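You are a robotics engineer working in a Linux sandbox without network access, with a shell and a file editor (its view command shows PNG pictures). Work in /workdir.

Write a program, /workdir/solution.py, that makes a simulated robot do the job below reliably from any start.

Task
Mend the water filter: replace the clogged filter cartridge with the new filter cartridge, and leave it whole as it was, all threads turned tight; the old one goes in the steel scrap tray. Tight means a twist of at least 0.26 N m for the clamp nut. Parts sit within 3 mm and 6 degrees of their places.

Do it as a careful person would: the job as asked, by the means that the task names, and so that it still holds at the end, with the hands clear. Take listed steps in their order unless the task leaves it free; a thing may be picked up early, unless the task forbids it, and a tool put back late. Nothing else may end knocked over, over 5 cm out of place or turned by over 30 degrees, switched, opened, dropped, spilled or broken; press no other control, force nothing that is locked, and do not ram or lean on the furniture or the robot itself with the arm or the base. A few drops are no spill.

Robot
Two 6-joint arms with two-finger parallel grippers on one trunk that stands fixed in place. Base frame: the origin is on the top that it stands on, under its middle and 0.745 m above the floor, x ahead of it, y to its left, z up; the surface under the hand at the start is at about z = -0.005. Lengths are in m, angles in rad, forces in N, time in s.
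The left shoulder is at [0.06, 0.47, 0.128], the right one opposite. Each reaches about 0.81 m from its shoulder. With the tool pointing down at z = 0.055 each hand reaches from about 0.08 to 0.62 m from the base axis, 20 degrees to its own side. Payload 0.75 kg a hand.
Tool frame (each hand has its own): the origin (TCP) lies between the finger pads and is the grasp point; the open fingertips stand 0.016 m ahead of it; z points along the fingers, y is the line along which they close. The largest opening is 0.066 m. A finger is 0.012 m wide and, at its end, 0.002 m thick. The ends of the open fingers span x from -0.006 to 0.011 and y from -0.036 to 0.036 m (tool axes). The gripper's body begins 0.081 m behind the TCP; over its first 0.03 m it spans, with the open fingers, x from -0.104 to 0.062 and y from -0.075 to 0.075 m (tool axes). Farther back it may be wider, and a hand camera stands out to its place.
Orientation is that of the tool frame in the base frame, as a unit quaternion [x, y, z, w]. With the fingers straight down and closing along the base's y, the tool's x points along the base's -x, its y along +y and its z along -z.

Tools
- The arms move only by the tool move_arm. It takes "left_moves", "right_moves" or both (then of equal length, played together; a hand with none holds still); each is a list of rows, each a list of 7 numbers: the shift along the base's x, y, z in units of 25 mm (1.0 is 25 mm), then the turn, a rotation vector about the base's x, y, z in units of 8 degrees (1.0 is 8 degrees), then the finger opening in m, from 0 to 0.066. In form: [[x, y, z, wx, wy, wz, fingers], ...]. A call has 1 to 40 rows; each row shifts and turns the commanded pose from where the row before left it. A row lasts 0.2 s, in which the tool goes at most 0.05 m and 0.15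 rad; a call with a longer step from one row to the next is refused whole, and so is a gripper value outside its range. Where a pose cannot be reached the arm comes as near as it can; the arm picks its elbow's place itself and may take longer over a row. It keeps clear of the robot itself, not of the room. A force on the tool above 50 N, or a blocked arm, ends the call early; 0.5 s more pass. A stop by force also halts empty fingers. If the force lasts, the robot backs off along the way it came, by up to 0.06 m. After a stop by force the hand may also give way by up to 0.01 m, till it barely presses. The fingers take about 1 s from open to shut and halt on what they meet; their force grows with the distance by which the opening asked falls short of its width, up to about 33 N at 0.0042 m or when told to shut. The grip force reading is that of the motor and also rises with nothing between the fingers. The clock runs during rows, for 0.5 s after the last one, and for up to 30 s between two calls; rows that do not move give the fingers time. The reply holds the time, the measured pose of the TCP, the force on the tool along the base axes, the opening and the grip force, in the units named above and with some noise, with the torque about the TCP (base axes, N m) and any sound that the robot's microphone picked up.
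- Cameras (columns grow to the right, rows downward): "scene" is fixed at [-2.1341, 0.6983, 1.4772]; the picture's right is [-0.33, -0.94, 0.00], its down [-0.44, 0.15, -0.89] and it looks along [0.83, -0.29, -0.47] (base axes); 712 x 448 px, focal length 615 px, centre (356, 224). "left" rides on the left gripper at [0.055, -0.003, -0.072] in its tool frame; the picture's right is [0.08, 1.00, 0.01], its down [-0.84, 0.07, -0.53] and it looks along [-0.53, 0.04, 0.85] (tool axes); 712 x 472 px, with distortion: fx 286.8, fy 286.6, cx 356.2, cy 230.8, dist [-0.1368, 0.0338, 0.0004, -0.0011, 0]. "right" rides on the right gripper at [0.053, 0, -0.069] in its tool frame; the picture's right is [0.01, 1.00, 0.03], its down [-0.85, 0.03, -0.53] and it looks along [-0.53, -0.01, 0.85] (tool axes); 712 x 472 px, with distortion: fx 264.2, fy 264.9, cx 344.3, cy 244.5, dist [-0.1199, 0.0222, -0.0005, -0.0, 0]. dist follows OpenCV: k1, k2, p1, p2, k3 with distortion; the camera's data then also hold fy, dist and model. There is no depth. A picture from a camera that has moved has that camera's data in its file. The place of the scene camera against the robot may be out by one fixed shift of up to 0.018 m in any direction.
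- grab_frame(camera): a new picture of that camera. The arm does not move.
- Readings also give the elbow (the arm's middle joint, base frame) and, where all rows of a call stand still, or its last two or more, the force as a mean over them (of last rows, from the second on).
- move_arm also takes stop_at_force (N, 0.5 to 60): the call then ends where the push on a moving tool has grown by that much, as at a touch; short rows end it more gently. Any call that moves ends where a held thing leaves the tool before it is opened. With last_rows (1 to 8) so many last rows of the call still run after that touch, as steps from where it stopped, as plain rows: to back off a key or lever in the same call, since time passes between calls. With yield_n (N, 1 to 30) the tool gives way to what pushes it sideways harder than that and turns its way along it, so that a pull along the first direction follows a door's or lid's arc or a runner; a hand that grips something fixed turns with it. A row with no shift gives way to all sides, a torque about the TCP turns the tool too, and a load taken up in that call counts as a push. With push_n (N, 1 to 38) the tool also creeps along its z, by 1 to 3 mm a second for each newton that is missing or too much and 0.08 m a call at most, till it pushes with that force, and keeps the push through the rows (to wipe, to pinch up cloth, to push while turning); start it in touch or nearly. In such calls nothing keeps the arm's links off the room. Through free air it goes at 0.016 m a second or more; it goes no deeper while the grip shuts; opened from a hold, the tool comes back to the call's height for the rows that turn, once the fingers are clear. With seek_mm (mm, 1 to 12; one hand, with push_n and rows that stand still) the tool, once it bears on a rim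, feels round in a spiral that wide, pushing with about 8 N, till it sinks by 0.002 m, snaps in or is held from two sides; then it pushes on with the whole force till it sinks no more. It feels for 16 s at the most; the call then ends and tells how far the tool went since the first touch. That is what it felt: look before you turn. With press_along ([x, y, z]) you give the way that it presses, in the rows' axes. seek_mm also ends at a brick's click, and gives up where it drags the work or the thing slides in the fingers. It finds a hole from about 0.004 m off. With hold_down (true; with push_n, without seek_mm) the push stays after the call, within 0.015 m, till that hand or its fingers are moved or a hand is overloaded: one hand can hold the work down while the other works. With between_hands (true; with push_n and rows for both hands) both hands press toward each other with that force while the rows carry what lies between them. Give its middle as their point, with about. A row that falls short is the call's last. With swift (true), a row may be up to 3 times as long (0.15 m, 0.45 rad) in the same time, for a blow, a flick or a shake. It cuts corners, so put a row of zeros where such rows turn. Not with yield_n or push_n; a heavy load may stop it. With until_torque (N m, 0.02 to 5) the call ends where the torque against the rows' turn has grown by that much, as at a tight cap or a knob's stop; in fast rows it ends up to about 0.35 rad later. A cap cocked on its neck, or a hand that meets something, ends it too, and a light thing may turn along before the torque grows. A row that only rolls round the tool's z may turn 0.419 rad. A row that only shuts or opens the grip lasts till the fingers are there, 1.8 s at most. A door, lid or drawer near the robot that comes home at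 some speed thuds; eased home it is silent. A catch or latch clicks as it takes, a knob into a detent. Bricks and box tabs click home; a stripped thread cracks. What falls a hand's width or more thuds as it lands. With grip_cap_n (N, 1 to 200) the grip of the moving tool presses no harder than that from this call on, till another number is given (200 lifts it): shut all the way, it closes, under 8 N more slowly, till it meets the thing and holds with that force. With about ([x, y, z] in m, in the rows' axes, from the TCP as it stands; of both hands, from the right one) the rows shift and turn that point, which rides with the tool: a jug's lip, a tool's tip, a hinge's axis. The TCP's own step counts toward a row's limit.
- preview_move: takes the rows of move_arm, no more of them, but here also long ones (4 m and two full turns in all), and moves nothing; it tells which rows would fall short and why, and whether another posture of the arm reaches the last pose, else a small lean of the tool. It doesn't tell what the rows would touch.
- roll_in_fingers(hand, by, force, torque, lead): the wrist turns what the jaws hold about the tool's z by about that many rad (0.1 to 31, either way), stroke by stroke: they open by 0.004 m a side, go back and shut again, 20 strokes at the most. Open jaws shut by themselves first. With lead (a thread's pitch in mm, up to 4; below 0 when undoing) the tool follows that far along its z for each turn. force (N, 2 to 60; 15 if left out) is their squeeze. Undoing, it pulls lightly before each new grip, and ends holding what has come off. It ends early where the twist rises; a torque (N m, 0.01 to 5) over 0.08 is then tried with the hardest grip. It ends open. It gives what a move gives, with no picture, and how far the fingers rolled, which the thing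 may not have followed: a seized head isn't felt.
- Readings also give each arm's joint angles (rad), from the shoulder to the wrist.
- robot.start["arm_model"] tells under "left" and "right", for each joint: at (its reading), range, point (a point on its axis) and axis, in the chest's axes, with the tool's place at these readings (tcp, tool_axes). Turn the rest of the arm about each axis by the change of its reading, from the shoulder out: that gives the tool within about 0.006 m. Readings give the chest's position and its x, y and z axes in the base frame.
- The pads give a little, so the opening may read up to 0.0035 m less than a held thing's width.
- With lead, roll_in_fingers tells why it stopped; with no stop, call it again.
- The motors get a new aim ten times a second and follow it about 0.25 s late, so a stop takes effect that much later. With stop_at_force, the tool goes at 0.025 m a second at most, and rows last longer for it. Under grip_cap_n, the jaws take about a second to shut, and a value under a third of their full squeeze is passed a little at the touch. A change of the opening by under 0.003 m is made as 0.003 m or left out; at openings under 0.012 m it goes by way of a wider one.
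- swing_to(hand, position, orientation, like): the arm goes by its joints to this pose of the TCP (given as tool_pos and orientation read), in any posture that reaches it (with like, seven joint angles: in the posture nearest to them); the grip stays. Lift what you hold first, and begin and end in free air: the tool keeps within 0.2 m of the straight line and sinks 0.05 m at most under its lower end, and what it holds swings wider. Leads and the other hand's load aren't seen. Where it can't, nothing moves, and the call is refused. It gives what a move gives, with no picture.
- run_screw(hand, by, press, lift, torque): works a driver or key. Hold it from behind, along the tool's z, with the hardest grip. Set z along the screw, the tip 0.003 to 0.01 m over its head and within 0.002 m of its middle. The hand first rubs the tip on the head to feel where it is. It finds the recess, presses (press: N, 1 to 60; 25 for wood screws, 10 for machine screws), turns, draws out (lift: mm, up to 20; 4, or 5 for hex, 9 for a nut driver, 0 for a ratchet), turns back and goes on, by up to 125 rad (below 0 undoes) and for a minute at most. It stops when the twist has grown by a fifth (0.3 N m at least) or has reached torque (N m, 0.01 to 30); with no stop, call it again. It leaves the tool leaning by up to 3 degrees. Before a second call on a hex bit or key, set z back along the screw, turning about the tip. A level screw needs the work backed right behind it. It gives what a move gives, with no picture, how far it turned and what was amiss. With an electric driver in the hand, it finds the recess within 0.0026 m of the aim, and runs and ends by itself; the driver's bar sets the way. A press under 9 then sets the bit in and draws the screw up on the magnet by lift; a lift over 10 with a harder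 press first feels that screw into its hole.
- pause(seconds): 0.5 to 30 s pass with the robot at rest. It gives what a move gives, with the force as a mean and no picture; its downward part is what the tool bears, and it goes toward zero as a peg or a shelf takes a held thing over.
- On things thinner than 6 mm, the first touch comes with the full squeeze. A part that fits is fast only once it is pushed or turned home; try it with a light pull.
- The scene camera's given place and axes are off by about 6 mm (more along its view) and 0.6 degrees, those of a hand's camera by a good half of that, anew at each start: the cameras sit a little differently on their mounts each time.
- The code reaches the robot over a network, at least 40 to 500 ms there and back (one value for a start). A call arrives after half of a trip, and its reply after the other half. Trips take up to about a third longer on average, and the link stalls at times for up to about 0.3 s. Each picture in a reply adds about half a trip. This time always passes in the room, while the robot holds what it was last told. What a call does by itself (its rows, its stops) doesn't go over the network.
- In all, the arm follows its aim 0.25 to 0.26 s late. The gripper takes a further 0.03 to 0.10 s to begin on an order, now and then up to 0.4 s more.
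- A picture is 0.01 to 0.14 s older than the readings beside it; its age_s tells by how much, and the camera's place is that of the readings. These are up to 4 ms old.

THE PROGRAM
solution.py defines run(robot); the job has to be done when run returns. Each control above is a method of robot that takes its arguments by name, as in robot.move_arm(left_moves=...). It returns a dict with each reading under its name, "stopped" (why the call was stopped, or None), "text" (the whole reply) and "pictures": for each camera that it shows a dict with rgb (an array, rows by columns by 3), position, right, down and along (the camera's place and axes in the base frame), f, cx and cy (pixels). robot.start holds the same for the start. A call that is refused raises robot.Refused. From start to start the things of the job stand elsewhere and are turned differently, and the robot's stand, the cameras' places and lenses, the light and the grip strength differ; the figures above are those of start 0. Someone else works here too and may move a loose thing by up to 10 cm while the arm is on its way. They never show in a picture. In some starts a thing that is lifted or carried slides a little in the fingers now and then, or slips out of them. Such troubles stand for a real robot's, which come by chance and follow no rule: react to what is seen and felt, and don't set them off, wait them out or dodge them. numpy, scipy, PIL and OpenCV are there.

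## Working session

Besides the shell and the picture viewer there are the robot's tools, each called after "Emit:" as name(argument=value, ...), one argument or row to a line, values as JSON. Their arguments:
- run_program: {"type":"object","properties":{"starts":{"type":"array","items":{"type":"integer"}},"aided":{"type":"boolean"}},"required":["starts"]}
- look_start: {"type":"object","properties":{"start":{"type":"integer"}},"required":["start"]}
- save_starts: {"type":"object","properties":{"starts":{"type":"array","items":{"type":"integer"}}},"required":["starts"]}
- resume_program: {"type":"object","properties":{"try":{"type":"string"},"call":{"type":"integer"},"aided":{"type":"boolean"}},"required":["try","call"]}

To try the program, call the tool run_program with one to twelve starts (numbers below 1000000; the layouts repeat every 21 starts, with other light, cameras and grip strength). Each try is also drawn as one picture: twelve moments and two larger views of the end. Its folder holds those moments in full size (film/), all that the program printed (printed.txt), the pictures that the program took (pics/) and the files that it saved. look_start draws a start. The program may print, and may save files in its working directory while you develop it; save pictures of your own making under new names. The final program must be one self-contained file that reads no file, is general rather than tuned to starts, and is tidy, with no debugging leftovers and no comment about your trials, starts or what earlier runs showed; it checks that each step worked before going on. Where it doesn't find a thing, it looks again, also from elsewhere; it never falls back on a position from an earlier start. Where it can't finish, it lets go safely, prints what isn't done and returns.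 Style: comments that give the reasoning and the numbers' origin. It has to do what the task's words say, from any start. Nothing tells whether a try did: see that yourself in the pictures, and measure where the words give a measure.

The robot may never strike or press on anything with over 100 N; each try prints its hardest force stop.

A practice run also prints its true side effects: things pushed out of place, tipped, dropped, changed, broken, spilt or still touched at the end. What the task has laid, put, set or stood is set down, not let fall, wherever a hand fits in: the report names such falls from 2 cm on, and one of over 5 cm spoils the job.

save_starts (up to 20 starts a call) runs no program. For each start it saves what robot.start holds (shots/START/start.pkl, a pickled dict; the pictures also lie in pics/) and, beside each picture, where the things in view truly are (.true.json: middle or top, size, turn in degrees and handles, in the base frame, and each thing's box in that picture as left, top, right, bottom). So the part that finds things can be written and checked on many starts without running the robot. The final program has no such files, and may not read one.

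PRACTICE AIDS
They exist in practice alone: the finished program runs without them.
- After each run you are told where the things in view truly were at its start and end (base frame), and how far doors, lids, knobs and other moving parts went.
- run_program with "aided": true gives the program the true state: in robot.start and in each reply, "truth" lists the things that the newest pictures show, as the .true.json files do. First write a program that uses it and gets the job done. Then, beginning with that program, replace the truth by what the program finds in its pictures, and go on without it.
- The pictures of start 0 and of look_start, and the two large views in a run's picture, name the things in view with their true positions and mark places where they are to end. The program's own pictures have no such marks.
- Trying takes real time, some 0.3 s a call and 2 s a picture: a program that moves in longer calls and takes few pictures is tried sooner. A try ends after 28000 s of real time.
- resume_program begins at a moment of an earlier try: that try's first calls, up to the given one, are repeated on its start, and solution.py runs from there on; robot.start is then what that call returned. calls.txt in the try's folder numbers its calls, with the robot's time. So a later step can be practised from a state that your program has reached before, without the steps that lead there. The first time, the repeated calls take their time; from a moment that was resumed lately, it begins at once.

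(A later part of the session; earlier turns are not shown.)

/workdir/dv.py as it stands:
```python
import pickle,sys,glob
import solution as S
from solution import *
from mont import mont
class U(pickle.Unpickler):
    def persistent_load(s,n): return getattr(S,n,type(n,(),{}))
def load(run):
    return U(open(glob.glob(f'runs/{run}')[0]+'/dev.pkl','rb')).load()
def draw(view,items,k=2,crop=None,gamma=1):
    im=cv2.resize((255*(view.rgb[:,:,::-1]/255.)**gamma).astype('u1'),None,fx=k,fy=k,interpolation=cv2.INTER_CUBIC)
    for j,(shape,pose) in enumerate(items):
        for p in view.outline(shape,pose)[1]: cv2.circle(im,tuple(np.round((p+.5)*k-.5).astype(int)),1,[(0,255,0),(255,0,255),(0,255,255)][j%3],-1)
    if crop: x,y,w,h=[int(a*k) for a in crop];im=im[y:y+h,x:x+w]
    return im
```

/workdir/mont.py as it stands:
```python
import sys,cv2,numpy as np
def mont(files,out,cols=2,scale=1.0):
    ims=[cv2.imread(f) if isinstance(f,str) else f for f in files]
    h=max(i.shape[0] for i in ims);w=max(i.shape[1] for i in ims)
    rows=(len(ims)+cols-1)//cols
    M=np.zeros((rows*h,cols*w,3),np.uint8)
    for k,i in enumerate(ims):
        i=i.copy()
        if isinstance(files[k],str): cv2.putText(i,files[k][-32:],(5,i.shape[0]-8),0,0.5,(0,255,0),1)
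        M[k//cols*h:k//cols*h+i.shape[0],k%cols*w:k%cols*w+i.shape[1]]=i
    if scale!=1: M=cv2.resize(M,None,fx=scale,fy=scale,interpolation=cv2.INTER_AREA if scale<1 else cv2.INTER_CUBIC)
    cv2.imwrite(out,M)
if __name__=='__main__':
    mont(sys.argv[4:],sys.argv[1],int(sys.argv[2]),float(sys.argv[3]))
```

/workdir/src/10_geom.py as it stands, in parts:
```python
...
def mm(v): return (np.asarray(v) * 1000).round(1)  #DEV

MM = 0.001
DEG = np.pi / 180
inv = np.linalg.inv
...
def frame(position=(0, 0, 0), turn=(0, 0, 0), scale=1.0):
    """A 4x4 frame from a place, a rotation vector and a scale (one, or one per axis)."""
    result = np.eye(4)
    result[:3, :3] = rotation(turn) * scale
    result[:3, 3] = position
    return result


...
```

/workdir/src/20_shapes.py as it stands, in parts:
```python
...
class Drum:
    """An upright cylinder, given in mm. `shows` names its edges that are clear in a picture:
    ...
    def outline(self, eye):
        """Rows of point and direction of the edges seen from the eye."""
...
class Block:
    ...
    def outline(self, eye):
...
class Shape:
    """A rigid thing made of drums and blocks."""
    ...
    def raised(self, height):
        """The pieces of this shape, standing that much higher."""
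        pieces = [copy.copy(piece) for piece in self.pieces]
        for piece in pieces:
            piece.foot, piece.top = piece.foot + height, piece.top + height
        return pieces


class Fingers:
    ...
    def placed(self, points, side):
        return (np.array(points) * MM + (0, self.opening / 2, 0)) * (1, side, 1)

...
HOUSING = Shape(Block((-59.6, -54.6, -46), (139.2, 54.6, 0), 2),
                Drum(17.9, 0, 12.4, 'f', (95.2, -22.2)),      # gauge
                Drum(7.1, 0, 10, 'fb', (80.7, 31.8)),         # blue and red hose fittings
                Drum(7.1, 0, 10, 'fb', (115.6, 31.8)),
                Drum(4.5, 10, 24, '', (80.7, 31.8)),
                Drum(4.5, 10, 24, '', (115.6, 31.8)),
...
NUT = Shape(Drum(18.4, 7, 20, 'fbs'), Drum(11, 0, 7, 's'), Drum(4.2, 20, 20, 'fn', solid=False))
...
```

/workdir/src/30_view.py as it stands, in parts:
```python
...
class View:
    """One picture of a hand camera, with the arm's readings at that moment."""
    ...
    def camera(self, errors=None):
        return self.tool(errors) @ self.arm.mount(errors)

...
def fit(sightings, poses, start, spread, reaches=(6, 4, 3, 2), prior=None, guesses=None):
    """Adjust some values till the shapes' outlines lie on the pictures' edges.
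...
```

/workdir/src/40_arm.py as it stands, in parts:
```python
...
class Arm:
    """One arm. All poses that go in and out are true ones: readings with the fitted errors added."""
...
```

```bash
cd /workdir; sed -n '/=====/,$p' runs/006_start2/log.txt | grep -v "^\(left\|right\|chest\|time\)" | cut -c1-230 | head -150
```

```text
[22 42s v8] ===== nut
[29 53s v8]   trim 6 [-0.4  0.3  0.8] [-0.2 -0.1 -0.4]
[36 62s v9]   trim 5 [0.  0.6 0.5] [0.2 0.1 0. ]
[38 65s v10] down pos [141.  181.5 161.3] tilt [ 0.5 -1.1] yaw 0 lag [ 2.2 -1.2 -3.6] F [ 0.08 -1.09  2.25] T [0.17, -0.01, 0.0] open 55.9 grip 0.0 None
[40 67s v10]   trim 2 [-0.2 -0.4 -0.1] [ 0.3  0.1 -0. ]
[40 67s v10] trimmed pos [141.  180.9 151.9] tilt [ 0.1 -0.3] yaw 0 lag [ 1.8 -2.  -4. ] F [-0.6 -0.7  2.5] T [0.19, 0.0, -0.02] open 55.9 grip 0.1 None
[42 70s v11] shut pos [139.9 181.1 150.9] tilt [-0.1 -0.2] yaw 0 lag [ 2.9 -2.2 -3. ] F [-0.65  1.51  4.56] T [-0.17, 0.08, 0.01] open 31.8 grip 32.6 None
[43 70s v12] clamp nut [0.15, 0.182, 0.143] tilt 0 yaw -113.0
[44 156s v12]    > roll_in_fingers None {'fingers rolled': -12.008, 'strokes': 5}
[44 156s v12] rolled pos [143.7 178.8 153.7] tilt [-0.2 -0. ] yaw -32 lag [0. 0. 0.] F [ 0.   -0.94  0.57] T [0.12, 0.01, -0.01] open 65.9 grip 0.1 None
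[44 156s v12] time: 156.5
fingers rolled: -12.008
strokes: 5
[45 156s v13] clamp nut [0.15, 0.182, 0.145] tilt 0 yaw -144.0
[46 228s v13]    > roll_in_fingers None {'fingers rolled': -7.54, 'strokes': 4}
[46 228s v13] rolled pos [141.  184.2 156.7] tilt [-0.2  0.6] yaw 84 lag [0. 0. 0.] F [ 1.   -1.85  0.73] T [0.13, 0.14, 0.02] open 65.9 grip 0.1 None
[46 228s v13] time: 227.8
fingers rolled: -7.54
strokes: 4
[47 228s v14] clamp nut [0.15, 0.182, 0.147] tilt 0 yaw -73.0
[48 310s v14]    > roll_in_fingers None {'fingers rolled': -12.008, 'strokes': 5}
[48 310s v14] rolled pos [143.3 182.1 158.5] tilt [-0.4  0.9] yaw 49 lag [0. 0. 0.] F [ 0.36 -1.21  1.25] T [0.19, 0.04, 0.02] open 65.5 grip 0.1 None
[48 310s v14] time: 309.9
fingers rolled: -12.008
strokes: 5
[49 310s v15] clamp nut [0.15, 0.182, 0.148] tilt 0 yaw -106.0
[50 386s v15]    > roll_in_fingers None {'fingers rolled': -9.948, 'strokes': 4}
[50 386s v15] rolled pos [141.3 179.9 164.7] tilt [-1.1  1.2] yaw 75 lag [0. 0. 0.] F [ 1.02 -2.98  1.74] T [0.16, 0.04, 0.01] open 65.9 grip 0.2 None
[50 386s v15] time: 385.8
fingers rolled: -9.948
strokes: 4
[51 386s v16] clamp nut [0.15, 0.182, 0.148] tilt 0 yaw 105.0
[52 388s v16] up pos [140.9 181.  172.2] tilt [-1.2  2. ] yaw 75 lag [ 0.4 -1.1  3.3] F [-0.6   0.87 -2.84] T [-0.13, -0.05, 0.01] open 32.6 grip 32.9 None
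[53 388s v17] clamp nut [0.15, 0.182, 0.153] tilt 0 yaw 103.0
[60 402s v19]   trim 2 [-0.3  0.3  0.3] [0.1 0.  0.3]
[60 402s v19] over pos [270.3 119.7  29.1] tilt [ 0.  -0.1] yaw 0 lag [ 1.1 -0.6 -2. ] F [ 1.3 -0.9  2.9] T [0.13, 0.11, 0.03] open 31.8 grip 33.3 None
[61 402s v20] clamp nut [0.279, 0.122, 0.011] tilt 3 yaw 21.0
[62 404s v20] sink pos [270.5 119.3  26.7] tilt [ 0.  -0.1] yaw 0 lag [ 0.9 -0.1 -2.6] F [ 0.6  -0.75  2.31] T [0.13, 0.13, 0.0] open 31.8 grip 32.8 None
[63 406s v20] sink pos [271.2 118.6  25.7] tilt [ 0.3 -0.2] yaw 0 lag [ 0.2  0.6 -4.7] F [-0.12  0.61  6.62] T [0.17, 0.07, 0.02] open 31.8 grip 33.1 None
[64 408s v20] sink pos [272.1 117.6  25.4] tilt [ 0.5 -0.6] yaw 0 lag [-0.7  1.6 -7.4] F [ 0.42  0.3  13.72] T [0.25, 0.09, 0.08] open 31.8 grip 33.4 None
[65 410s v20] sink pos [272.7 116.7  25.4] tilt [ 0.7 -0.9] yaw 0 lag [ -1.2   2.5 -10.4] F [-0.78  1.98 16.33] T [0.36, 0.1, 0.04] open 31.8 grip 33.0 None
[66 412s v20] sink pos [273.6 115.7  25.6] tilt [ 0.9 -1.2] yaw 0 lag [ -2.1   3.5 -13.7] F [-1.3   1.68 21.27] T [0.47, 0.13, 0.11] open 31.8 grip 32.5 None
[67 414s v20] sink pos [274.2 114.4  25.5] tilt [ 1.1 -1.5] yaw 0 lag [ -2.7   4.8 -16.6] F [-1.57  3.27 24.04] T [0.54, 0.15, 0.09] open 31.8 grip 32.6 None
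[68 414s v21] clamp nut [0.283, 0.117, 0.007] tilt 3 yaw 21.0
[69 416s v21] open pos [271.3 115.   13.6] tilt [ 1.  -0.9] yaw 0 lag [ 0.3  4.3 -4.7] F [ 1.72 -3.64  7.31] T [0.12, 0.11, 0.02] open 55.1 grip 0.0 None
[70 416s v22] clamp nut [0.284, 0.119, 0.007] tilt 0 yaw 25.0
[73 423s v23] ===== collar
[78 430s v23]   trim 4 [ 0.3 -0.2  0.7] [ 0.2 -0.1 -0.2]
[81 434s v24]   trim 1 [ 0.2  0.1 -0.9] [ 0.1 -0.5  0.3]
[83 437s v25] down pos [141.9 181.2 144.4] tilt [-0.4 -0. ] yaw 0 lag [ 1.  -0.3 -3.6] F [ 0.25 -0.28  2.74] T [0.17, 0.08, 0.01] open 47.7 grip 0.0 None
[93 448s v25]   trim 9 [ 0.3  0.9 -0.4] [ 0.2  0.  -0.1]
[93 448s v25] trimmed pos [142.5 179.6 138.5] tilt [ 0.  -0.2] yaw 0 lag [ 1.9 -2.   2.9] F [ 0.6 -3.5 -0.2] T [0.17, 0.01, 0.0] open 47.7 grip 0.1 None
[95 451s v26] shut pos [143.  180.  139.2] tilt [ 0.  -0.3] yaw 0 lag [ 1.3 -2.4  2.2] F [ 0.35 -1.03  0.65] T [-0.03, 0.01, 0.0] open 26.3 grip 32.6 None
[96 451s v27] sealing collar [0.15, 0.182, 0.125] tilt 0 yaw -83.0
[97 454s v27] up pos [142.7 180.5 153.7] tilt [ 0.  -0.2] yaw 0 lag [ 1.6 -2.9  5.8] F [ 0.35 -0.52 -3.39] T [-0.14, -0.01, 0.0] open 26.3 grip 32.8 None
[98 456s v27] up pos [142.6 179.5 172. ] tilt [ 0.1 -0.4] yaw 0 lag [ 1.6 -1.9  5.5] F [-0.01 -0.56 -3.28] T [-0.14, -0.03, -0.01] open 26.3 grip 32.3 None
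[99 456s v28] sealing collar [0.15, 0.181, 0.157] tilt 0 yaw -83.0
[105 468s v30]   trim 1 [-0.4 -0.3 -0.9] [ 0.1 -0.2  0. ]
[105 468s v30] over pos [330.4  80.3  30.3] tilt [-0.2 -0.1] yaw 0 lag [ 0.7 -0.5 -0.1] F [-0.2 -0.3  1.2] T [0.09, 0.09, -0.02] open 24.4 grip 33.0 None
[106 468s v31] sealing collar [0.339, 0.083, 0.016] tilt 1 yaw -67.0
[107 471s v31] sink pos [330.5  80.2  28.2] tilt [-0.2 -0.1] yaw 0 lag [ 0.6 -0.4 -1. ] F [ 0.84 -0.11  2.2 ] T [0.1, 0.15, 0.04] open 24.4 grip 33.5 None
[108 472s v31] sink pos [330.5  80.4  24.5] tilt [-0.2  0.1] yaw 0 lag [ 0.6 -0.6 -0.3] F [ 0.04 -0.04  1.8 ] T [0.02, 0.08, 0.06] open 24.4 grip 33.0 None
[109 474s v31] sink pos [331.   80.1  22.7] tilt [-0.2 -0.1] yaw 0 lag [ 0.2 -0.3 -1.5] F [ 0.55 -0.59  2.38] T [0.08, 0.14, 0.04] open 24.4 grip 32.6 None
[110 476s v31] sink pos [330.3  80.6  19.3] tilt [-0.2 -0. ] yaw 0 lag [ 0.9 -0.8 -1.1] F [ 0.28 -0.53  2.17] T [0.1, 0.14, -0.01] open 24.4 grip 33.1 None
[111 478s v31] sink pos [330.7  80.2  18.1] tilt [-0.2 -0.2] yaw 0 lag [ 0.5 -0.3 -2.9] F [ 0.24 -0.13  3.3 ] T [0.06, 0.15, 0.01] open 24.4 grip 32.7 None
[112 480s v31] sink pos [331.6  79.2  18. ] tilt [ 0.1 -0.3] yaw 0 lag [-0.4  0.7 -5.9] F [ 0.42 -0.56  7.77] T [0.13, 0.1, 0.03] open 24.4 grip 32.9 None
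[113 480s v32] sealing collar [0.34, 0.082, 0.003] tilt 0 yaw -67.0
[114 482s v32] open pos [330.9  80.2  13.9] tilt [-0.1 -0. ] yaw 0 lag [ 0.3 -0.3 -1.7] F [ 0.66 -0.61  2.81] T [0.06, 0.09, -0.02] open 47.4 grip 0.0 None
[115 482s v33] sealing collar [0.34, 0.082, 0.003] tilt 0 yaw -67.0
[118 489s v34] ===== bowl
[125 499s v34]   trim 6 [ 0.4 -0.2 -0.2] [ 0. -0.  0.]
[130 506s v35]   trim 3 [-0.2 -0.3  1.3] [-0.1  0.2 -0.3]
[132 509s v36] down pos [142.7 179.5 116.2] tilt [ 0.3 -0.1] yaw 0 lag [ 1.4  0.3 -4.4] F [ 0.6  -0.41  2.16] T [0.14, 0.06, 0.04] open 65.9 grip 0.1 None
[134 511s v36]   trim 2 [ 0.4 -0.   0.5] [-0.   0.1 -0.1]
[134 511s v36] trimmed pos [142.4 180.5 108.2] tilt [0.1 0. ] yaw 0 lag [ 1.9  0.1 -3.6] F [ 0.6 -0.5  2.9] T [0.18, 0.01, 0.0] open 65.9 grip 0.1 None
[136 514s v37] shut pos [142.2 180.5 108. ] tilt [-0.1  0. ] yaw 0 lag [ 2.1  0.1 -3.4] F [-0.21 -1.56  6.37] T [0.34, -0.13, 0.03] open 55.9 grip 32.9 None
[137 514s v38] filter bowl [0.15, 0.182, 0.08] tilt 0 yaw -83.0
[138 517s v38] up pos [141.6 182.  119.4] tilt [-0.5  0.8] yaw 0 lag [ 2.5 -1.4  4.2] F [ 1.47 -4.37 -4.48] T [-0.12, -0.06, 0.03] open 55.9 grip 33.0 None
[139 519s v38] up pos [141.5 182.6 137.2] tilt [-0.6  1.3] yaw 0 lag [ 2.5 -2.   5.3] F [ 0.42 -1.82 -4.46] T [-0.16, -0.09, 0.0] open 55.9 grip 32.8 None
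[140 521s v38] up pos [141.6 182.7 155.2] tilt [-0.7  1.4] yaw -1 lag [ 2.3 -2.1  6.2] F [ 0.02 -0.72 -3.91] T [-0.14, -0.1, 0.04] open 55.9 grip 33.1 None
[141 523s v38] up pos [142.7 182.8 173.1] tilt [-0.7  1.4] yaw -1 lag [ 1.1 -2.2  7.2] F [-0.13 -0.72 -4.2 ] T [-0.14, -0.06, 0.04] open 55.9 grip 32.7 None
[142 525s v38] up pos [142.6 182.3 191.7] tilt [-0.6  1.4] yaw -1 lag [ 1.1 -1.7  7.5] F [ 0.12 -1.02 -3.6 ] T [-0.14, -0.12, 0.04] open 55.9 grip 33.3 None
[143 528s v38] up pos [142.8 181.8 211.6] tilt [-0.7  1.2] yaw -1 lag [ 0.9 -1.1  6.6] F [-0.2  -0.97 -4.04] T [-0.11, -0.04, -0.02] open 55.9 grip 32.7 None
[144 528s v39] filter bowl [0.151, 0.184, 0.184] tilt 1 yaw -84.0
[150 540s v41]   trim 1 [ 0.5 -0.4 -0.3] [-0.  -0.4  0.1]
[150 540s v41] over pos [389.5 130.4  75.8] tilt [-0.4  0. ] yaw 0 lag [ 1.  -0.7  0.6] F [ 0.6 -0.4  1.3] T [0.08, 0.12, 0.04] open 55.9 grip 32.6 None
[151 540s v42] filter bowl [0.397, 0.134, 0.048] tilt 0 yaw -83.0
[152 542s v42] sink pos [389.7 130.1  73.8] tilt [-0.1 -0.1] yaw 0 lag [ 0.9 -0.4 -0.5] F [ 0.32 -0.64  1.46] T [0.1, 0.16, 0.03] open 55.9 grip 33.2 None
[153 544s v42] sink pos [389.1 130.9  70.9] tilt [-0.2 -0.1] yaw 0 lag [ 1.5 -1.2 -0.6] F [ 0.25 -0.34  1.78] T [0.09, 0.16, 0.03] open 55.9 grip 33.0 None
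[154 546s v42] sink pos [389.3 130.6  68.3] tilt [-0.2 -0.1] yaw 0 lag [ 1.3 -0.9 -1. ] F [ 0.53 -0.37  1.57] T [0.06, 0.18, 0.03] open 55.9 grip 32.7 None
[155 548s v42] sink pos [388.6 131.4  65.1] tilt [-0.2 -0.1] yaw 0 lag [ 2.  -1.7 -0.8] F [ 0.5  -0.32  1.99] T [0.09, 0.16, 0.01] open 55.9 grip 33.1 None
[156 549s v42] sink pos [388.9 131.   62.8] tilt [-0.1 -0.2] yaw 0 lag [ 1.7 -1.3 -1.5] F [ 0.41 -0.1   3.78] T [0.19, 0.17, 0.05] open 55.9 grip 33.1 None
[157 551s v42] sink pos [389.  130.9  62.7] tilt [-0.  -0.1] yaw 0 lag [ 1.6 -1.2 -4.4] F [ 1.02 -1.76 12.9 ] T [0.62, 0.43, 0.06] open 55.9 grip 32.5 None
[158 551s v43] filter bowl [0.397, 0.134, 0.035] tilt 0 yaw -83.0
[159 554s v43] open pos [388.4 131.5  58.4] tilt [-0.1  0. ] yaw 0 lag [ 2.2 -1.8 -0.1] F [ 0.9  -1.05  3.4 ] T [0.09, 0.07, 0.0] open 65.9 grip 0.1 None
[160 554s v44] filter bowl [0.397, 0.134, 0.035] tilt 0 yaw -83.0
[163 560s v45] ===== baffle
[165 565s v45]   trim 1 [ 0.1  0.1 -0.1] [ 0.  -0.2 -0.2]
[170 571s v46]   trim 3 [-0.2 -0.5  0.3] [-0.2  0.1 -0.4]
[172 574s v47] down pos [142.5 181.1 127.8] tilt [0.2 0. ] yaw 0 lag [ 0.1 -1.  -2.8] F [ 0.27 -0.21  2.64] T [0.18, 0.09, 0.02] open 43.7 grip 0.0 None
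[173 575s v47]   trim 1 [ 0.4 -0.3 -1.4] [-0.   0.2 -0.5]
[173 575s v47] trimmed pos [142.4 180.7 122.4] tilt [0.2 0. ] yaw 0 lag [ 0.5 -1.1 -2.9] F [0.7 0.1 2.3] T [0.13, 0.07, 0.01] open 43.7 grip 0.1 None
[175 578s v48] shut pos [142.7 180.9 121.9] tilt [0.4 0. ] yaw 0 lag [ 0.2 -1.2 -2.5] F [ 0.48 -0.13  3.56] T [0.17, 0.11, 0.04] open 22.2 grip 33.2 None
[176 578s v49] baffle disc [0.15, 0.182, 0.104] tilt 0 yaw -83.0
[177 581s v49] up pos [142.6 181.2 132.1] tilt [0.3 0.9] yaw 0 lag [ 0.2 -1.5  6.7] F [ 2.22 -5.44 -5.51] T [-0.28, -0.04, 0.01] open 22.2 grip 33.0 None
[178 583s v49] up pos [142.5 181.  151.5] tilt [0.2 1.2] yaw 0 lag [ 0.2 -1.3  6.6] F [ 1.87 -3.05 -4.29] T [-0.2, -0.07, 0.0] open 22.2 grip 33.1 None
[179 585s v49] up pos [142.4 181.4 170.6] tilt [0.3 1.4] yaw 0 lag [ 0.2 -1.7  6.8] F [ 0.27 -0.53 -3.27] T [-0.14, -0.08, -0.05] open 22.2 grip 33.2 None
[180 585s v50] baffle disc [0.15, 0.184, 0.153] tilt 1 yaw -83.0
[186 597s v52]   trim 1 [ 1.2 -0.6 -1.1] [-0.  -0.   0.3]
[186 597s v52] over pos [268.8  40.6  34.8] tilt [-0.  0.] yaw 0 lag [ 1.3 -1.7 -0.4] F [ 0.3 -0.4  2.7] T [0.12, 0.1, 0.04] open 22.2 grip 32.7 None
[187 597s v53] baffle disc [0.277, 0.043, 0.017] tilt 0 yaw -84.0
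[188 600s v53] sink pos [269.1  39.9  32.1] tilt [0.1 0. ] yaw 0 lag [ 1.  -0.9 -0.7] F [ 0.63 -0.67  2.34] T [0.11, 0.16, 0.02] open 22.2 grip 33.7 None
[189 601s v53] sink pos [268.6  40.6  28.6] tilt [0.1 0. ] yaw 0 lag [ 1.5 -1.6 -0.2] F [ 0.02 -0.46  1.92] T [0.13, 0.11, 0.03] open 22.2 grip 33.2 None
[190 603s v53] sink pos [269.   40.   25.9] tilt [0.1 0. ] yaw 0 lag [ 1.2 -1.  -0.5] F [ 0.44 -0.77  2.31] T [0.12, 0.06, 0.07] open 22.2 grip 33.2 None
[191 605s v53] sink pos [268.8  40.7  22. ] tilt [0.1 0. ] yaw 0 lag [ 1.4 -1.7  0.4] F [ 0.2  -0.34  2.27] T [0.11, 0.11, 0.03] open 22.2 grip 33.0 None
[192 607s v53] sink pos [269.   40.4  21.9] tilt [ 0.1 -0.1] yaw 0 lag [ 1.2 -1.4 -2.5] F [-0.32  0.17  6.25] T [0.24, 0.11, 0.02] open 22.2 grip 32.8 None
[193 608s v53] sink pos [269.2  39.8  21.8] tilt [ 0.2 -0.2] yaw 0 lag [ 1.  -0.8 -5.4] F [-1.13  2.13 10.45] T [0.43, 0.26, 0.07] open 22.2 grip 33.1 None
[194 608s v54] baffle disc [0.277, 0.042, 0.005] tilt 0 yaw -84.0
[195 611s v54] open pos [270.2  41.4  18.2] tilt [0.  0.3] yaw 0 lag [-0.  -2.5 -1.7] F [-0.81  2.77  6.06] T [0.01, 0.08, 0.02] open 44.0 grip 0.1 None
[196 611s v55] baffle disc [0.278, 0.037, 0.005] tilt 0 yaw -83.0
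[199 618s v56] ===== clogged
[201 622s v56]   trim 1 [-0.4  0.3  0. ] [-0.2 -0.4  0.3]
[205 628s v57]   trim 2 [-0.2 -0.5 -0.3] [-0.1 -0.  -0. ]
[207 631s v58] down pos [143.8 180.2  95.5] tilt [0.  0.1] yaw 0 lag [-0.  -0.6 -2.3] F [ 0.5  -0.34  2.35] T [0.14, 0.09, 0.05] open 64.4 grip 0.0 None
[210 634s v58]   trim 3 [ 0.4 -0.   1.4] [-0.3  0.  -0.1]
[210 634s v58] trimmed pos [142.3 180.5  87.6] tilt [0.  0.3] yaw 0 lag [ 1.  -2.  -0.8] F [-0.9  0.7  1.7] T [0.19, 0.02, -0.03] open 64.4 grip 0.0 None
[212 637s v59] shut pos [142.1 180.1  87.7] tilt [0.  0.2] yaw 0 lag [ 1.2 -1.6 -0.8] F [-0.36  0.53  2.58] T [0.06, 0.07, 0.04] open 42.2 grip 33.4 None
[213 637s v60] clogged filter cartridge [0.15, 0.182, 0.069] tilt 0 yaw -83.0
[214 640s v60] up pos [142.  181.   99.9] tilt [-0.1  0.5] yaw 0 lag [ 1.2 -2.5  6. ] F [ 1.69 -4.66 -4.56] T [-0.33, -0.13, 0.0] open 42.2 grip 32.5 None
[215 642s v60] up pos [142.2 180.9 118.7] tilt [-0.2  1. ] yaw 0 lag [ 0.9 -2.4  6.3] F [ 0.59 -2.45 -4.63] T [-0.21, -0.12, 0.0] open 42.2 grip 32.5 None
[216 644s v60] up pos [142.1 180.8 138. ] tilt [-0.3  1. ] yaw 0 lag [ 0.8 -2.3  6. ] F [ 1.1  -2.78 -4.57] T [-0.24, -0.13, -0.05] open 42.2 grip 32.8 None
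[217 646s v60] up pos [142.  180.5 156.2] tilt [-0.3  1.1] yaw 0 lag [ 0.8 -2.   6.8] F [ 0.92 -1.91 -3.98] T [-0.2, -0.1, 0.01] open 42.2 grip 32.8 None
[218 649s v60] up pos [141.8 180.7 175.5] tilt [-0.3  1.3] yaw 0 lag [ 0.9 -2.1  6.6] F [ 0.11 -1.47 -3.82] T [-0.19, -0.08, -0.04] open 42.2 grip 32.6 None
[219 651s v60] up pos [142.1 180.1 194.8] tilt [-0.5  1.2] yaw 0 lag [ 0.6 -1.5  6.3] F [ 0.27 -0.75 -3.52] T [-0.12, -0.11, -0.02] open 42.2 grip 32.8 None
[220 651s v61] clogged filter cartridge [0.15, 0.182, 0.176] tilt 1 yaw -83.0
[222 654s v62] Traceback (most recent call last):
  File "solution.py", line 714, in run
    try: _run(Spy(robot))  #DEV
         ~~~~^^^^^^^^^^^^
  File "solution.py", line 684, in run
    L.go(tool_pose((*spot, z), 0)); L.look()
    ~~~~^^^^^^^^^^^^^^^^^^^^^^^^^^
  File "solution.py", line 493, in go
    raise Trouble('the %s hand cannot reach %s' % (self.side, pose[:3, 3].round(3)))
<run_path>.Trouble: the left hand cannot reach [ 0.33  -0.01   0.214]

[222 654s v62] cpu 5.743995133
```

View /workdir/runs/006_start2/film.png

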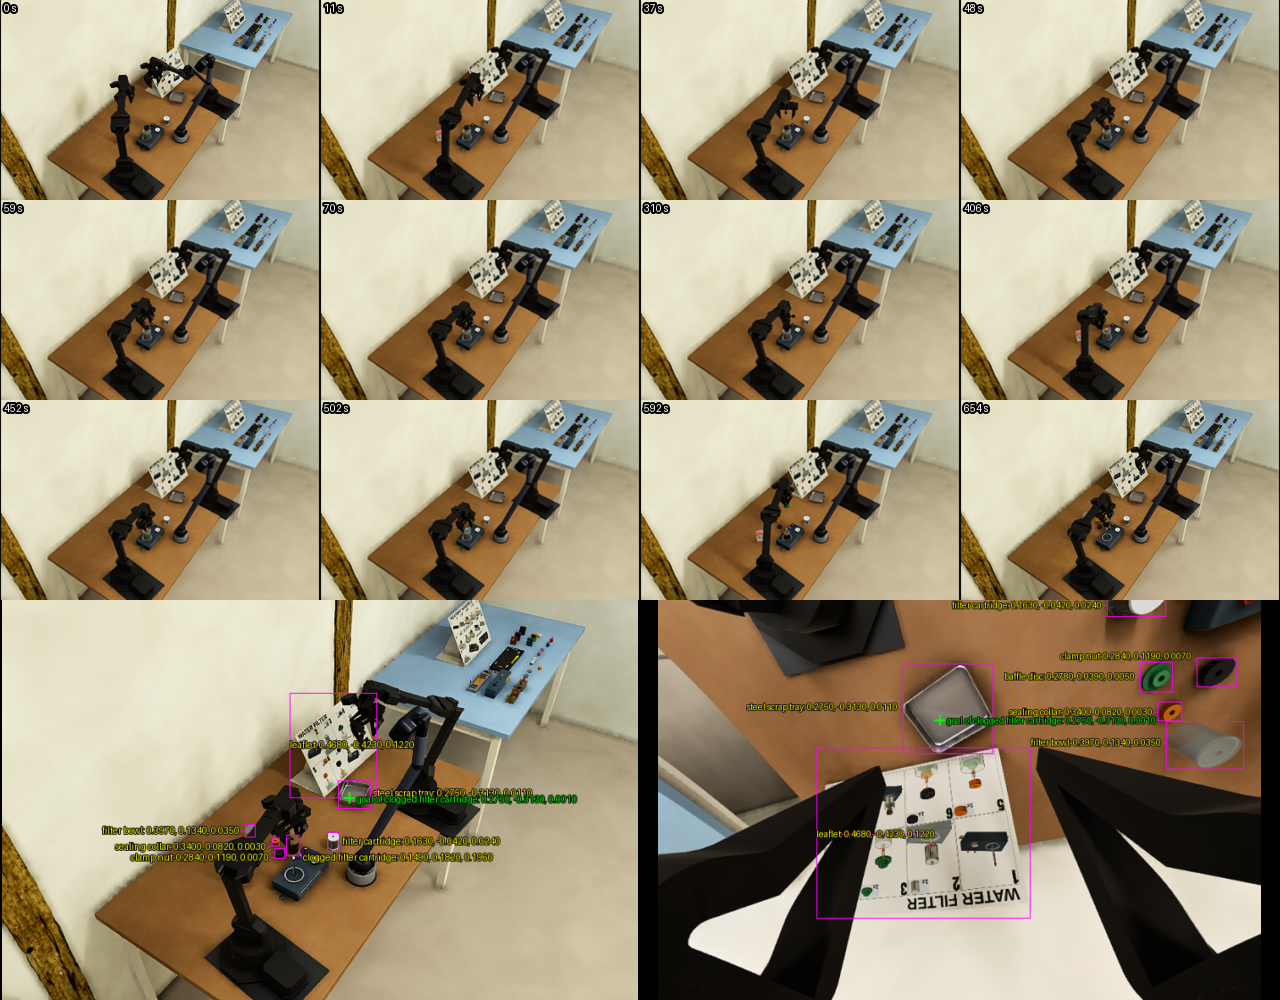

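```bash
cd /workdir && cat > sv.py <<'EOF'
# show views: sv.py run cols zoom x,y,w,h idx...
import sys,dv,cv2
from mont import mont
d=dv.load(sys.argv[1]); crop=[int(a) for a in sys.argv[4].split(',')] if sys.argv[4]!='-' else None
ims=[]
for i in sys.argv[5:]:
    im=dv.draw(d['views'][int(i)],[],float(sys.argv[3]),crop,0.75).copy(); cv2.putText(im,i,(5,15),0,0.5,(0,255,0),1); ims.append(im)
mont(ims,'v/a.png',int(sys.argv[2]))
EOF
python3 sv.py 006_start2 4 1.25 200,20,320,300 9 12 17 20 24 27 28 35 38 39 46 50; ls -la --time-style=full-iso runs/006_start2 | head; ls -l --time-style=full-iso solution.py
```

```text
total 29212
drwxr-xr-x  4 agent agent     4096 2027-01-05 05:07:30.723644576 +0000 .
drwxr-xr-x 14 agent agent     4096 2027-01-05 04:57:29.091622587 +0000 ..
-rw-r--r--  1 agent agent     4660 1970-01-01 00:00:00.000000000 +0000 calls.txt
-rw-r--r--  1 agent agent 28487862 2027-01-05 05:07:05.063643639 +0000 dev.pkl
drwxr-xr-x  2 agent agent     4096 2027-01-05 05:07:30.699644576 +0000 film
-rw-r--r--  1 agent agent  1334902 1970-01-01 00:00:00.000000000 +0000 film.png
-rw-r--r--  1 agent agent    19233 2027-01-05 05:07:04.409635046 +0000 log.txt
drwxr-xr-x  2 agent agent     4096 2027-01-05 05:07:04.383715278 +0000 pics
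-rw-r--r--  1 agent agent      445 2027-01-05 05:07:04.407643615 +0000 printed.txt
-rw-r--r-- 1 agent agent 36729 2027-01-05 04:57:15.868853926 +0000 solution.py
```

View /workdir/v/a.png

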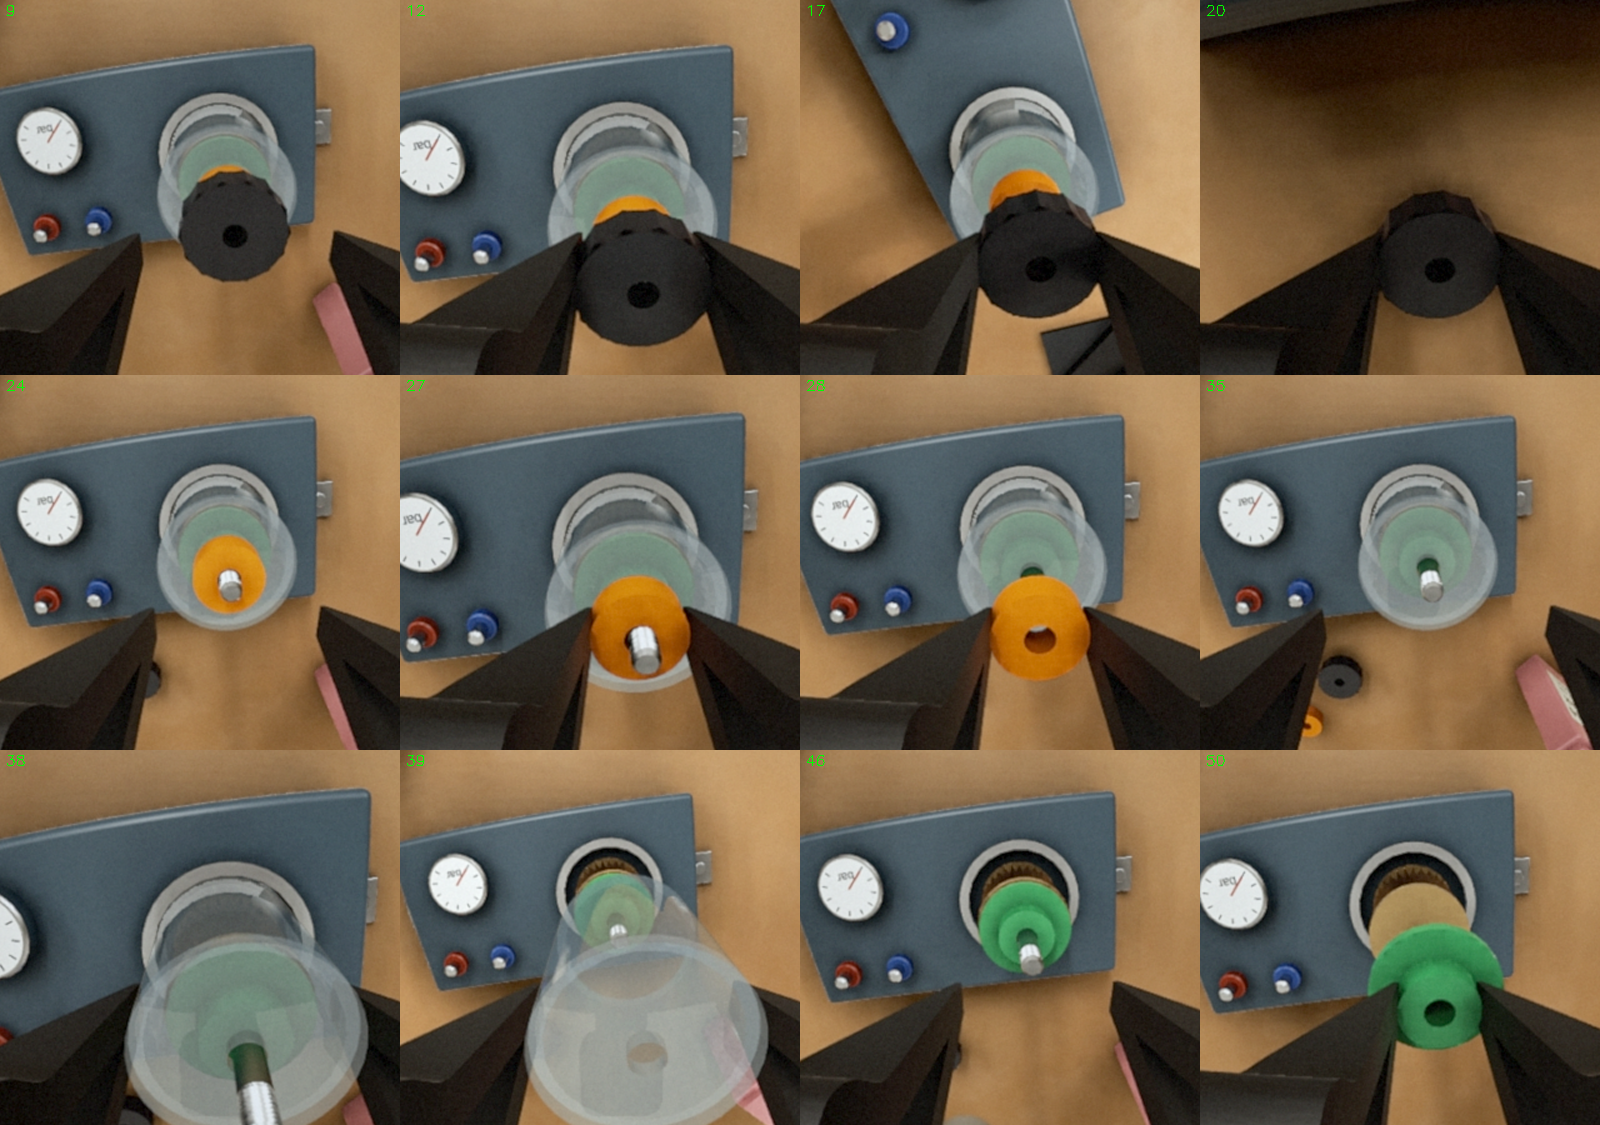

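```bash
cd /workdir && python3 sv.py 006_start2 3 2.6 280,100,200,200 26 49 60 61 62 42
```

```text
(no output)
```

View /workdir/v/a.png

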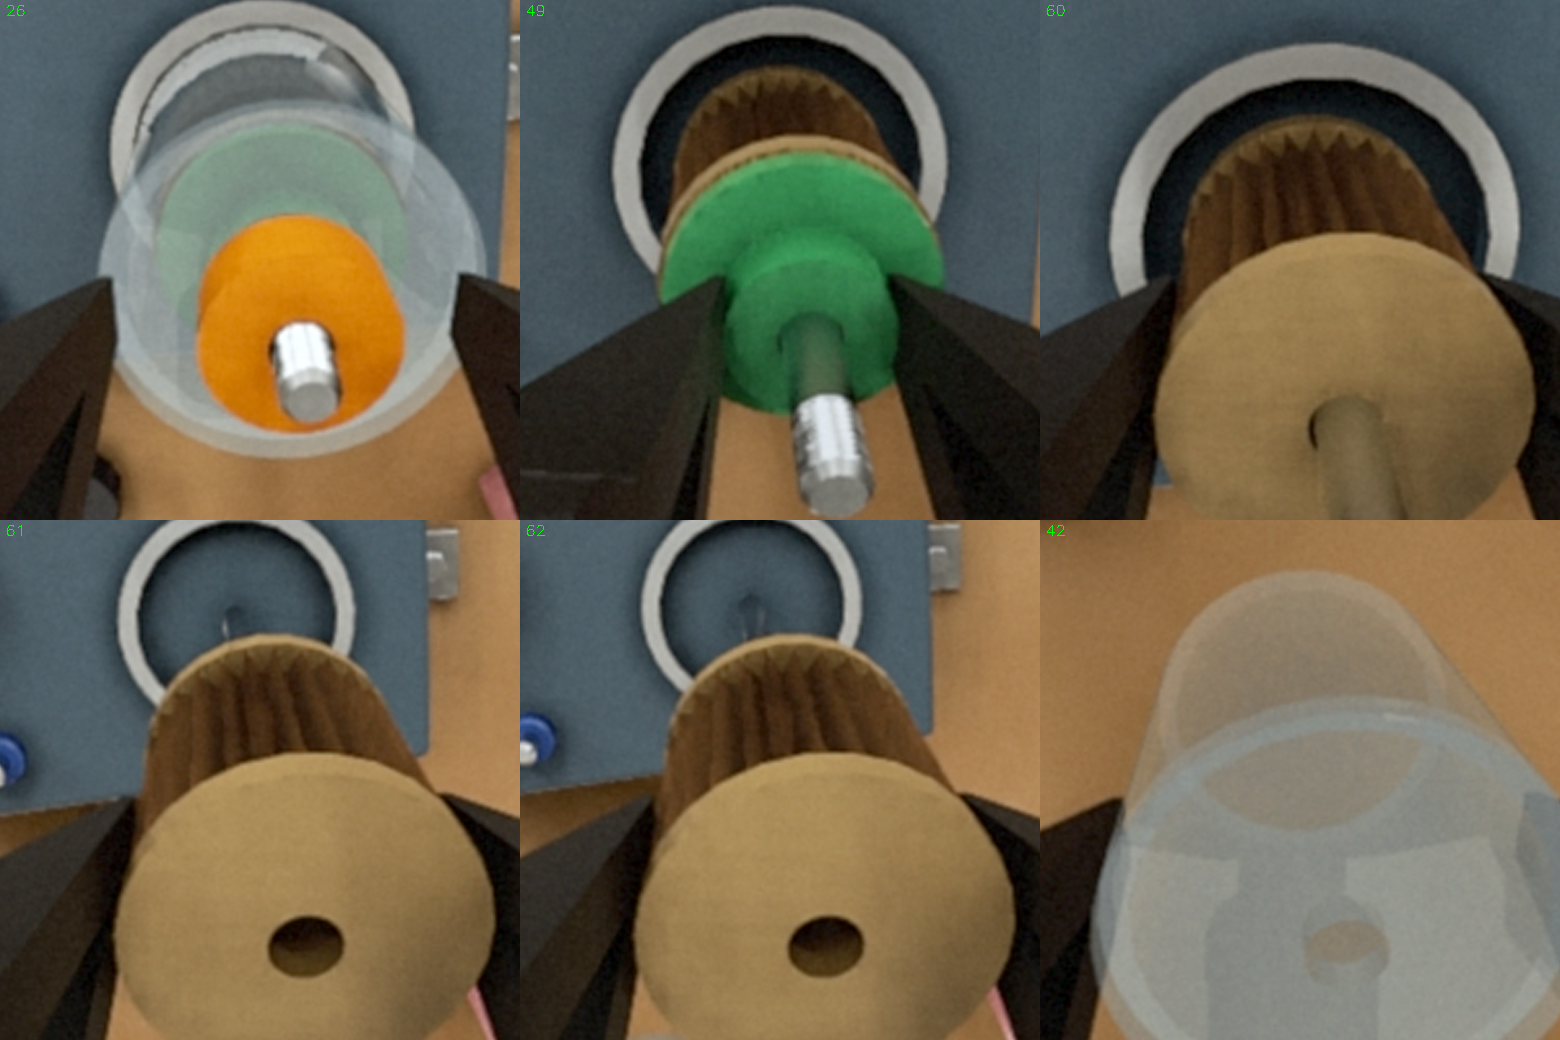

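```bash
cd /workdir && cat > ba.py <<'EOF'
import sys,dv
from dv import *
d=load(sys.argv[1]); V=d['views']; H=d['state']['H']; L=d['state']['L']
def circ(r,shows='fn'): return Shape(Drum(r,0,0,shows,solid=False))
# name: (r, x, y, z, shows, free mask r x y z)
C=dict(gauge=(17.9,95.2,-22.2,12.4,'f','1111'),blue=(7.1,80.7,31.8,10,'f','1111'),red=(7.1,115.6,31.8,10,'f','1111'),blueb=(7.1,80.7,31.8,0,'n','1110'),redb=(7.1,115.6,31.8,0,'n','1110'),
 ring=(34.5,0,0,8,'f','1001'),ringn=(34.5,0,0,8,'n','1001'),ringi=(29.6,0,0,8,'n','1001'),tip=(3,0,0,102,'f','1001'),
 nut=(18,0,0,112,'f','1001'),nuth=(4.2,0,0,112,'fn','1001'),collar=(14,0,0,90,'f','1110'),collarb=(14,0,0,77,'n','1110'),bowl=(29,0,0,77,'f','1110'),baffle=(21,0,0,55,'n','1110'),cart=(22,0,0,55,'f','1110'))
BL=Shape(HOUSING.pieces[0])
names=list(C); base=['gauge','blue','red','blueb','redb','ring','ringn']
full=Shape(Drum(29.3,3,77,''),Drum(14,77,90),*NUT.raised(.092)); nonut=Shape(Drum(29.3,3,77,''),Drum(14,77,90),Drum(3,90,101)); nocol=Shape(Drum(29.3,3,77,''),Drum(3,77,101)); nobowl=Shape(Drum(22,0,60),Drum(12,60,71),Drum(3,60,101)); nobaf=Shape(Drum(22,0,55),Drum(3,55,101))
stems=Shape(*HOUSING.pieces[4:6])
use={}
for i in range(12): use[i]=(base+['nut','nuth'],full)
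for i in (24,25,26): use[i]=(base+['tip','collar','collarb'],nonut)
for i in (35,36,37): use[i]=(base+['tip','bowl'],nocol)
for i in (46,47,48): use[i]=(base+['tip','ringi','baffle'],nobowl)
for i in (57,58,59): use[i]=(base+['tip','ringi','cart'],nobaf)
class Cv(View):
    pass
sight=[];key=[]
for i,(ns,cov) in use.items():
    v=V[i]; P=inv(v.camera())@H.pose; v.smooth
    w=View.__new__(View); w.__dict__.update(v.__dict__); w.covers=[]
    v.covers=[(cov,P),(stems,P)]
    sight.append((v,BL)); key.append((i,'block'))
    for n in ns: sight.append((v if n in base+['ringi'] else w,circ(C[n][0],C[n][4]))); key.append((i,n))
def poses(val):
    e=val[5:21]; Hp=H.placed(val); cam={i:inv(V[i].camera(e))@Hp for i in use}
    b=val[21:25]; loc={'block':frame((b[0],b[1],0),scale=np.array([1+b[2],1+b[3],1]))}
    for k,n in enumerate(names):
        r,x,y,z=val[25+4*k:29+4*k]; q=r/C[n][0]; loc[n]=frame(np.array([x,y,z])*MM,scale=np.array([q,q,1]))
    return [cam[i]@loc[n] for i,n in key]
start=np.r_[H.values,L.errors,0,0,0,0,np.concatenate([C[n][:4] for n in names])]
start[4]=float(sys.argv[2])
spread=np.r_[.05,.05,.05,.2,1e-5,Arm.ERROR_SPREAD,.002,.002,.02,.02,np.concatenate([[3 if c=='1' else 1e-4 for c in C[n][5]] for n in names])]
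prior=start.copy(); prior[5:21]=0
r=fit(sight,poses,start,spread,(4,3,2,2),prior)
val=r.values; print(val[:5],(val[5:15]/DEG).round(2),mm(val[15:18]),(val[18:21]/DEG).round(2))
b=val[21:25]; print('block',np.array([-59.6,139.2])*(1+b[2])+b[0]*1e3,np.array([-54.6,54.6])*(1+b[3])+b[1]*1e3)
for k,n in enumerate(names): print(n,val[25+4*k:29+4*k].round(2),np.mean([s for s,kk,c in zip(r.support,key,r.count) if kk[1]==n and c>3]).round(2))
P=poses(val); ims=[]
for i in (9,25,36,47,58,6):
    ims.append(draw(V[i],[],3,(150,40,360,240)).copy())
    for (v,sh),p,kk in zip(sight,P,key):
        if kk[0]==i:
            for q in v.outline(sh,p)[1]: cv2.circle(ims[-1],tuple(np.round((q-(150,40)+.5)*3-.5).astype(int)),1,(0,0,255),-1)
mont(ims[:4],'v/a.png',2,0.8)
pickle.dump(val,open('ba.pkl','wb'))
EOF
python3 - <<'EOF'
import json,glob
print([ (t['name'],t['size']) for t in json.load(open(glob.glob('/workdir/shots/2/pics/*left.true.json')[0]))])
EOF
time python3 ba.py 006_start2 0.983
```

```text
[ 0.1433  0.1812  0.0431 -1.4536  0.983 ] [-0.47 -0.17  0.3   1.38  1.78  2.14 -0.02 -0.52  0.28  0.14] [ -2.    1.2 -10.9] [-0.03  0.22  0.09]
block [-59.5881 139.2799] [-54.7757  55.1201]
gauge [ 17.63  95.61 -21.97  12.52] 0.97
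blue [ 7.91 80.1  31.83  8.99] 0.91
red [  8.32 115.51  32.18   7.73] 0.98
blueb [ 6.79 82.06 33.28  0.  ] 0.72
redb [  7.19 118.28  33.95   0.  ] 0.69
ring [34.76  0.    0.    7.31] 1.0
ringn [34.72 -0.    0.    6.8 ] 1.0
ringi [29.4  -0.    0.    6.31] 0.99
tip [  3.15  -0.    -0.   102.67] 0.8
nut [ 18.43   0.    -0.   112.16] 0.92
nuth [  4.2    0.    -0.   112.84] 1.0
collar [14.09 -0.05  0.23 90.  ] 1.0
collarb [14.04 -0.09  0.22 77.  ] 1.0
bowl [29.24 -0.09  0.43 77.  ] 0.98
baffle [22.5   0.54  1.54 55.  ] 0.71
cart [22.28 -0.12  0.26 55.  ] 0.89Traceback (most recent call last):
  File "<stdin>", line 2, in <module>
TypeError: string indices must be integers, not 'str'

real	0m11.347s
user	0m12.197s
sys	0m0.155s
```

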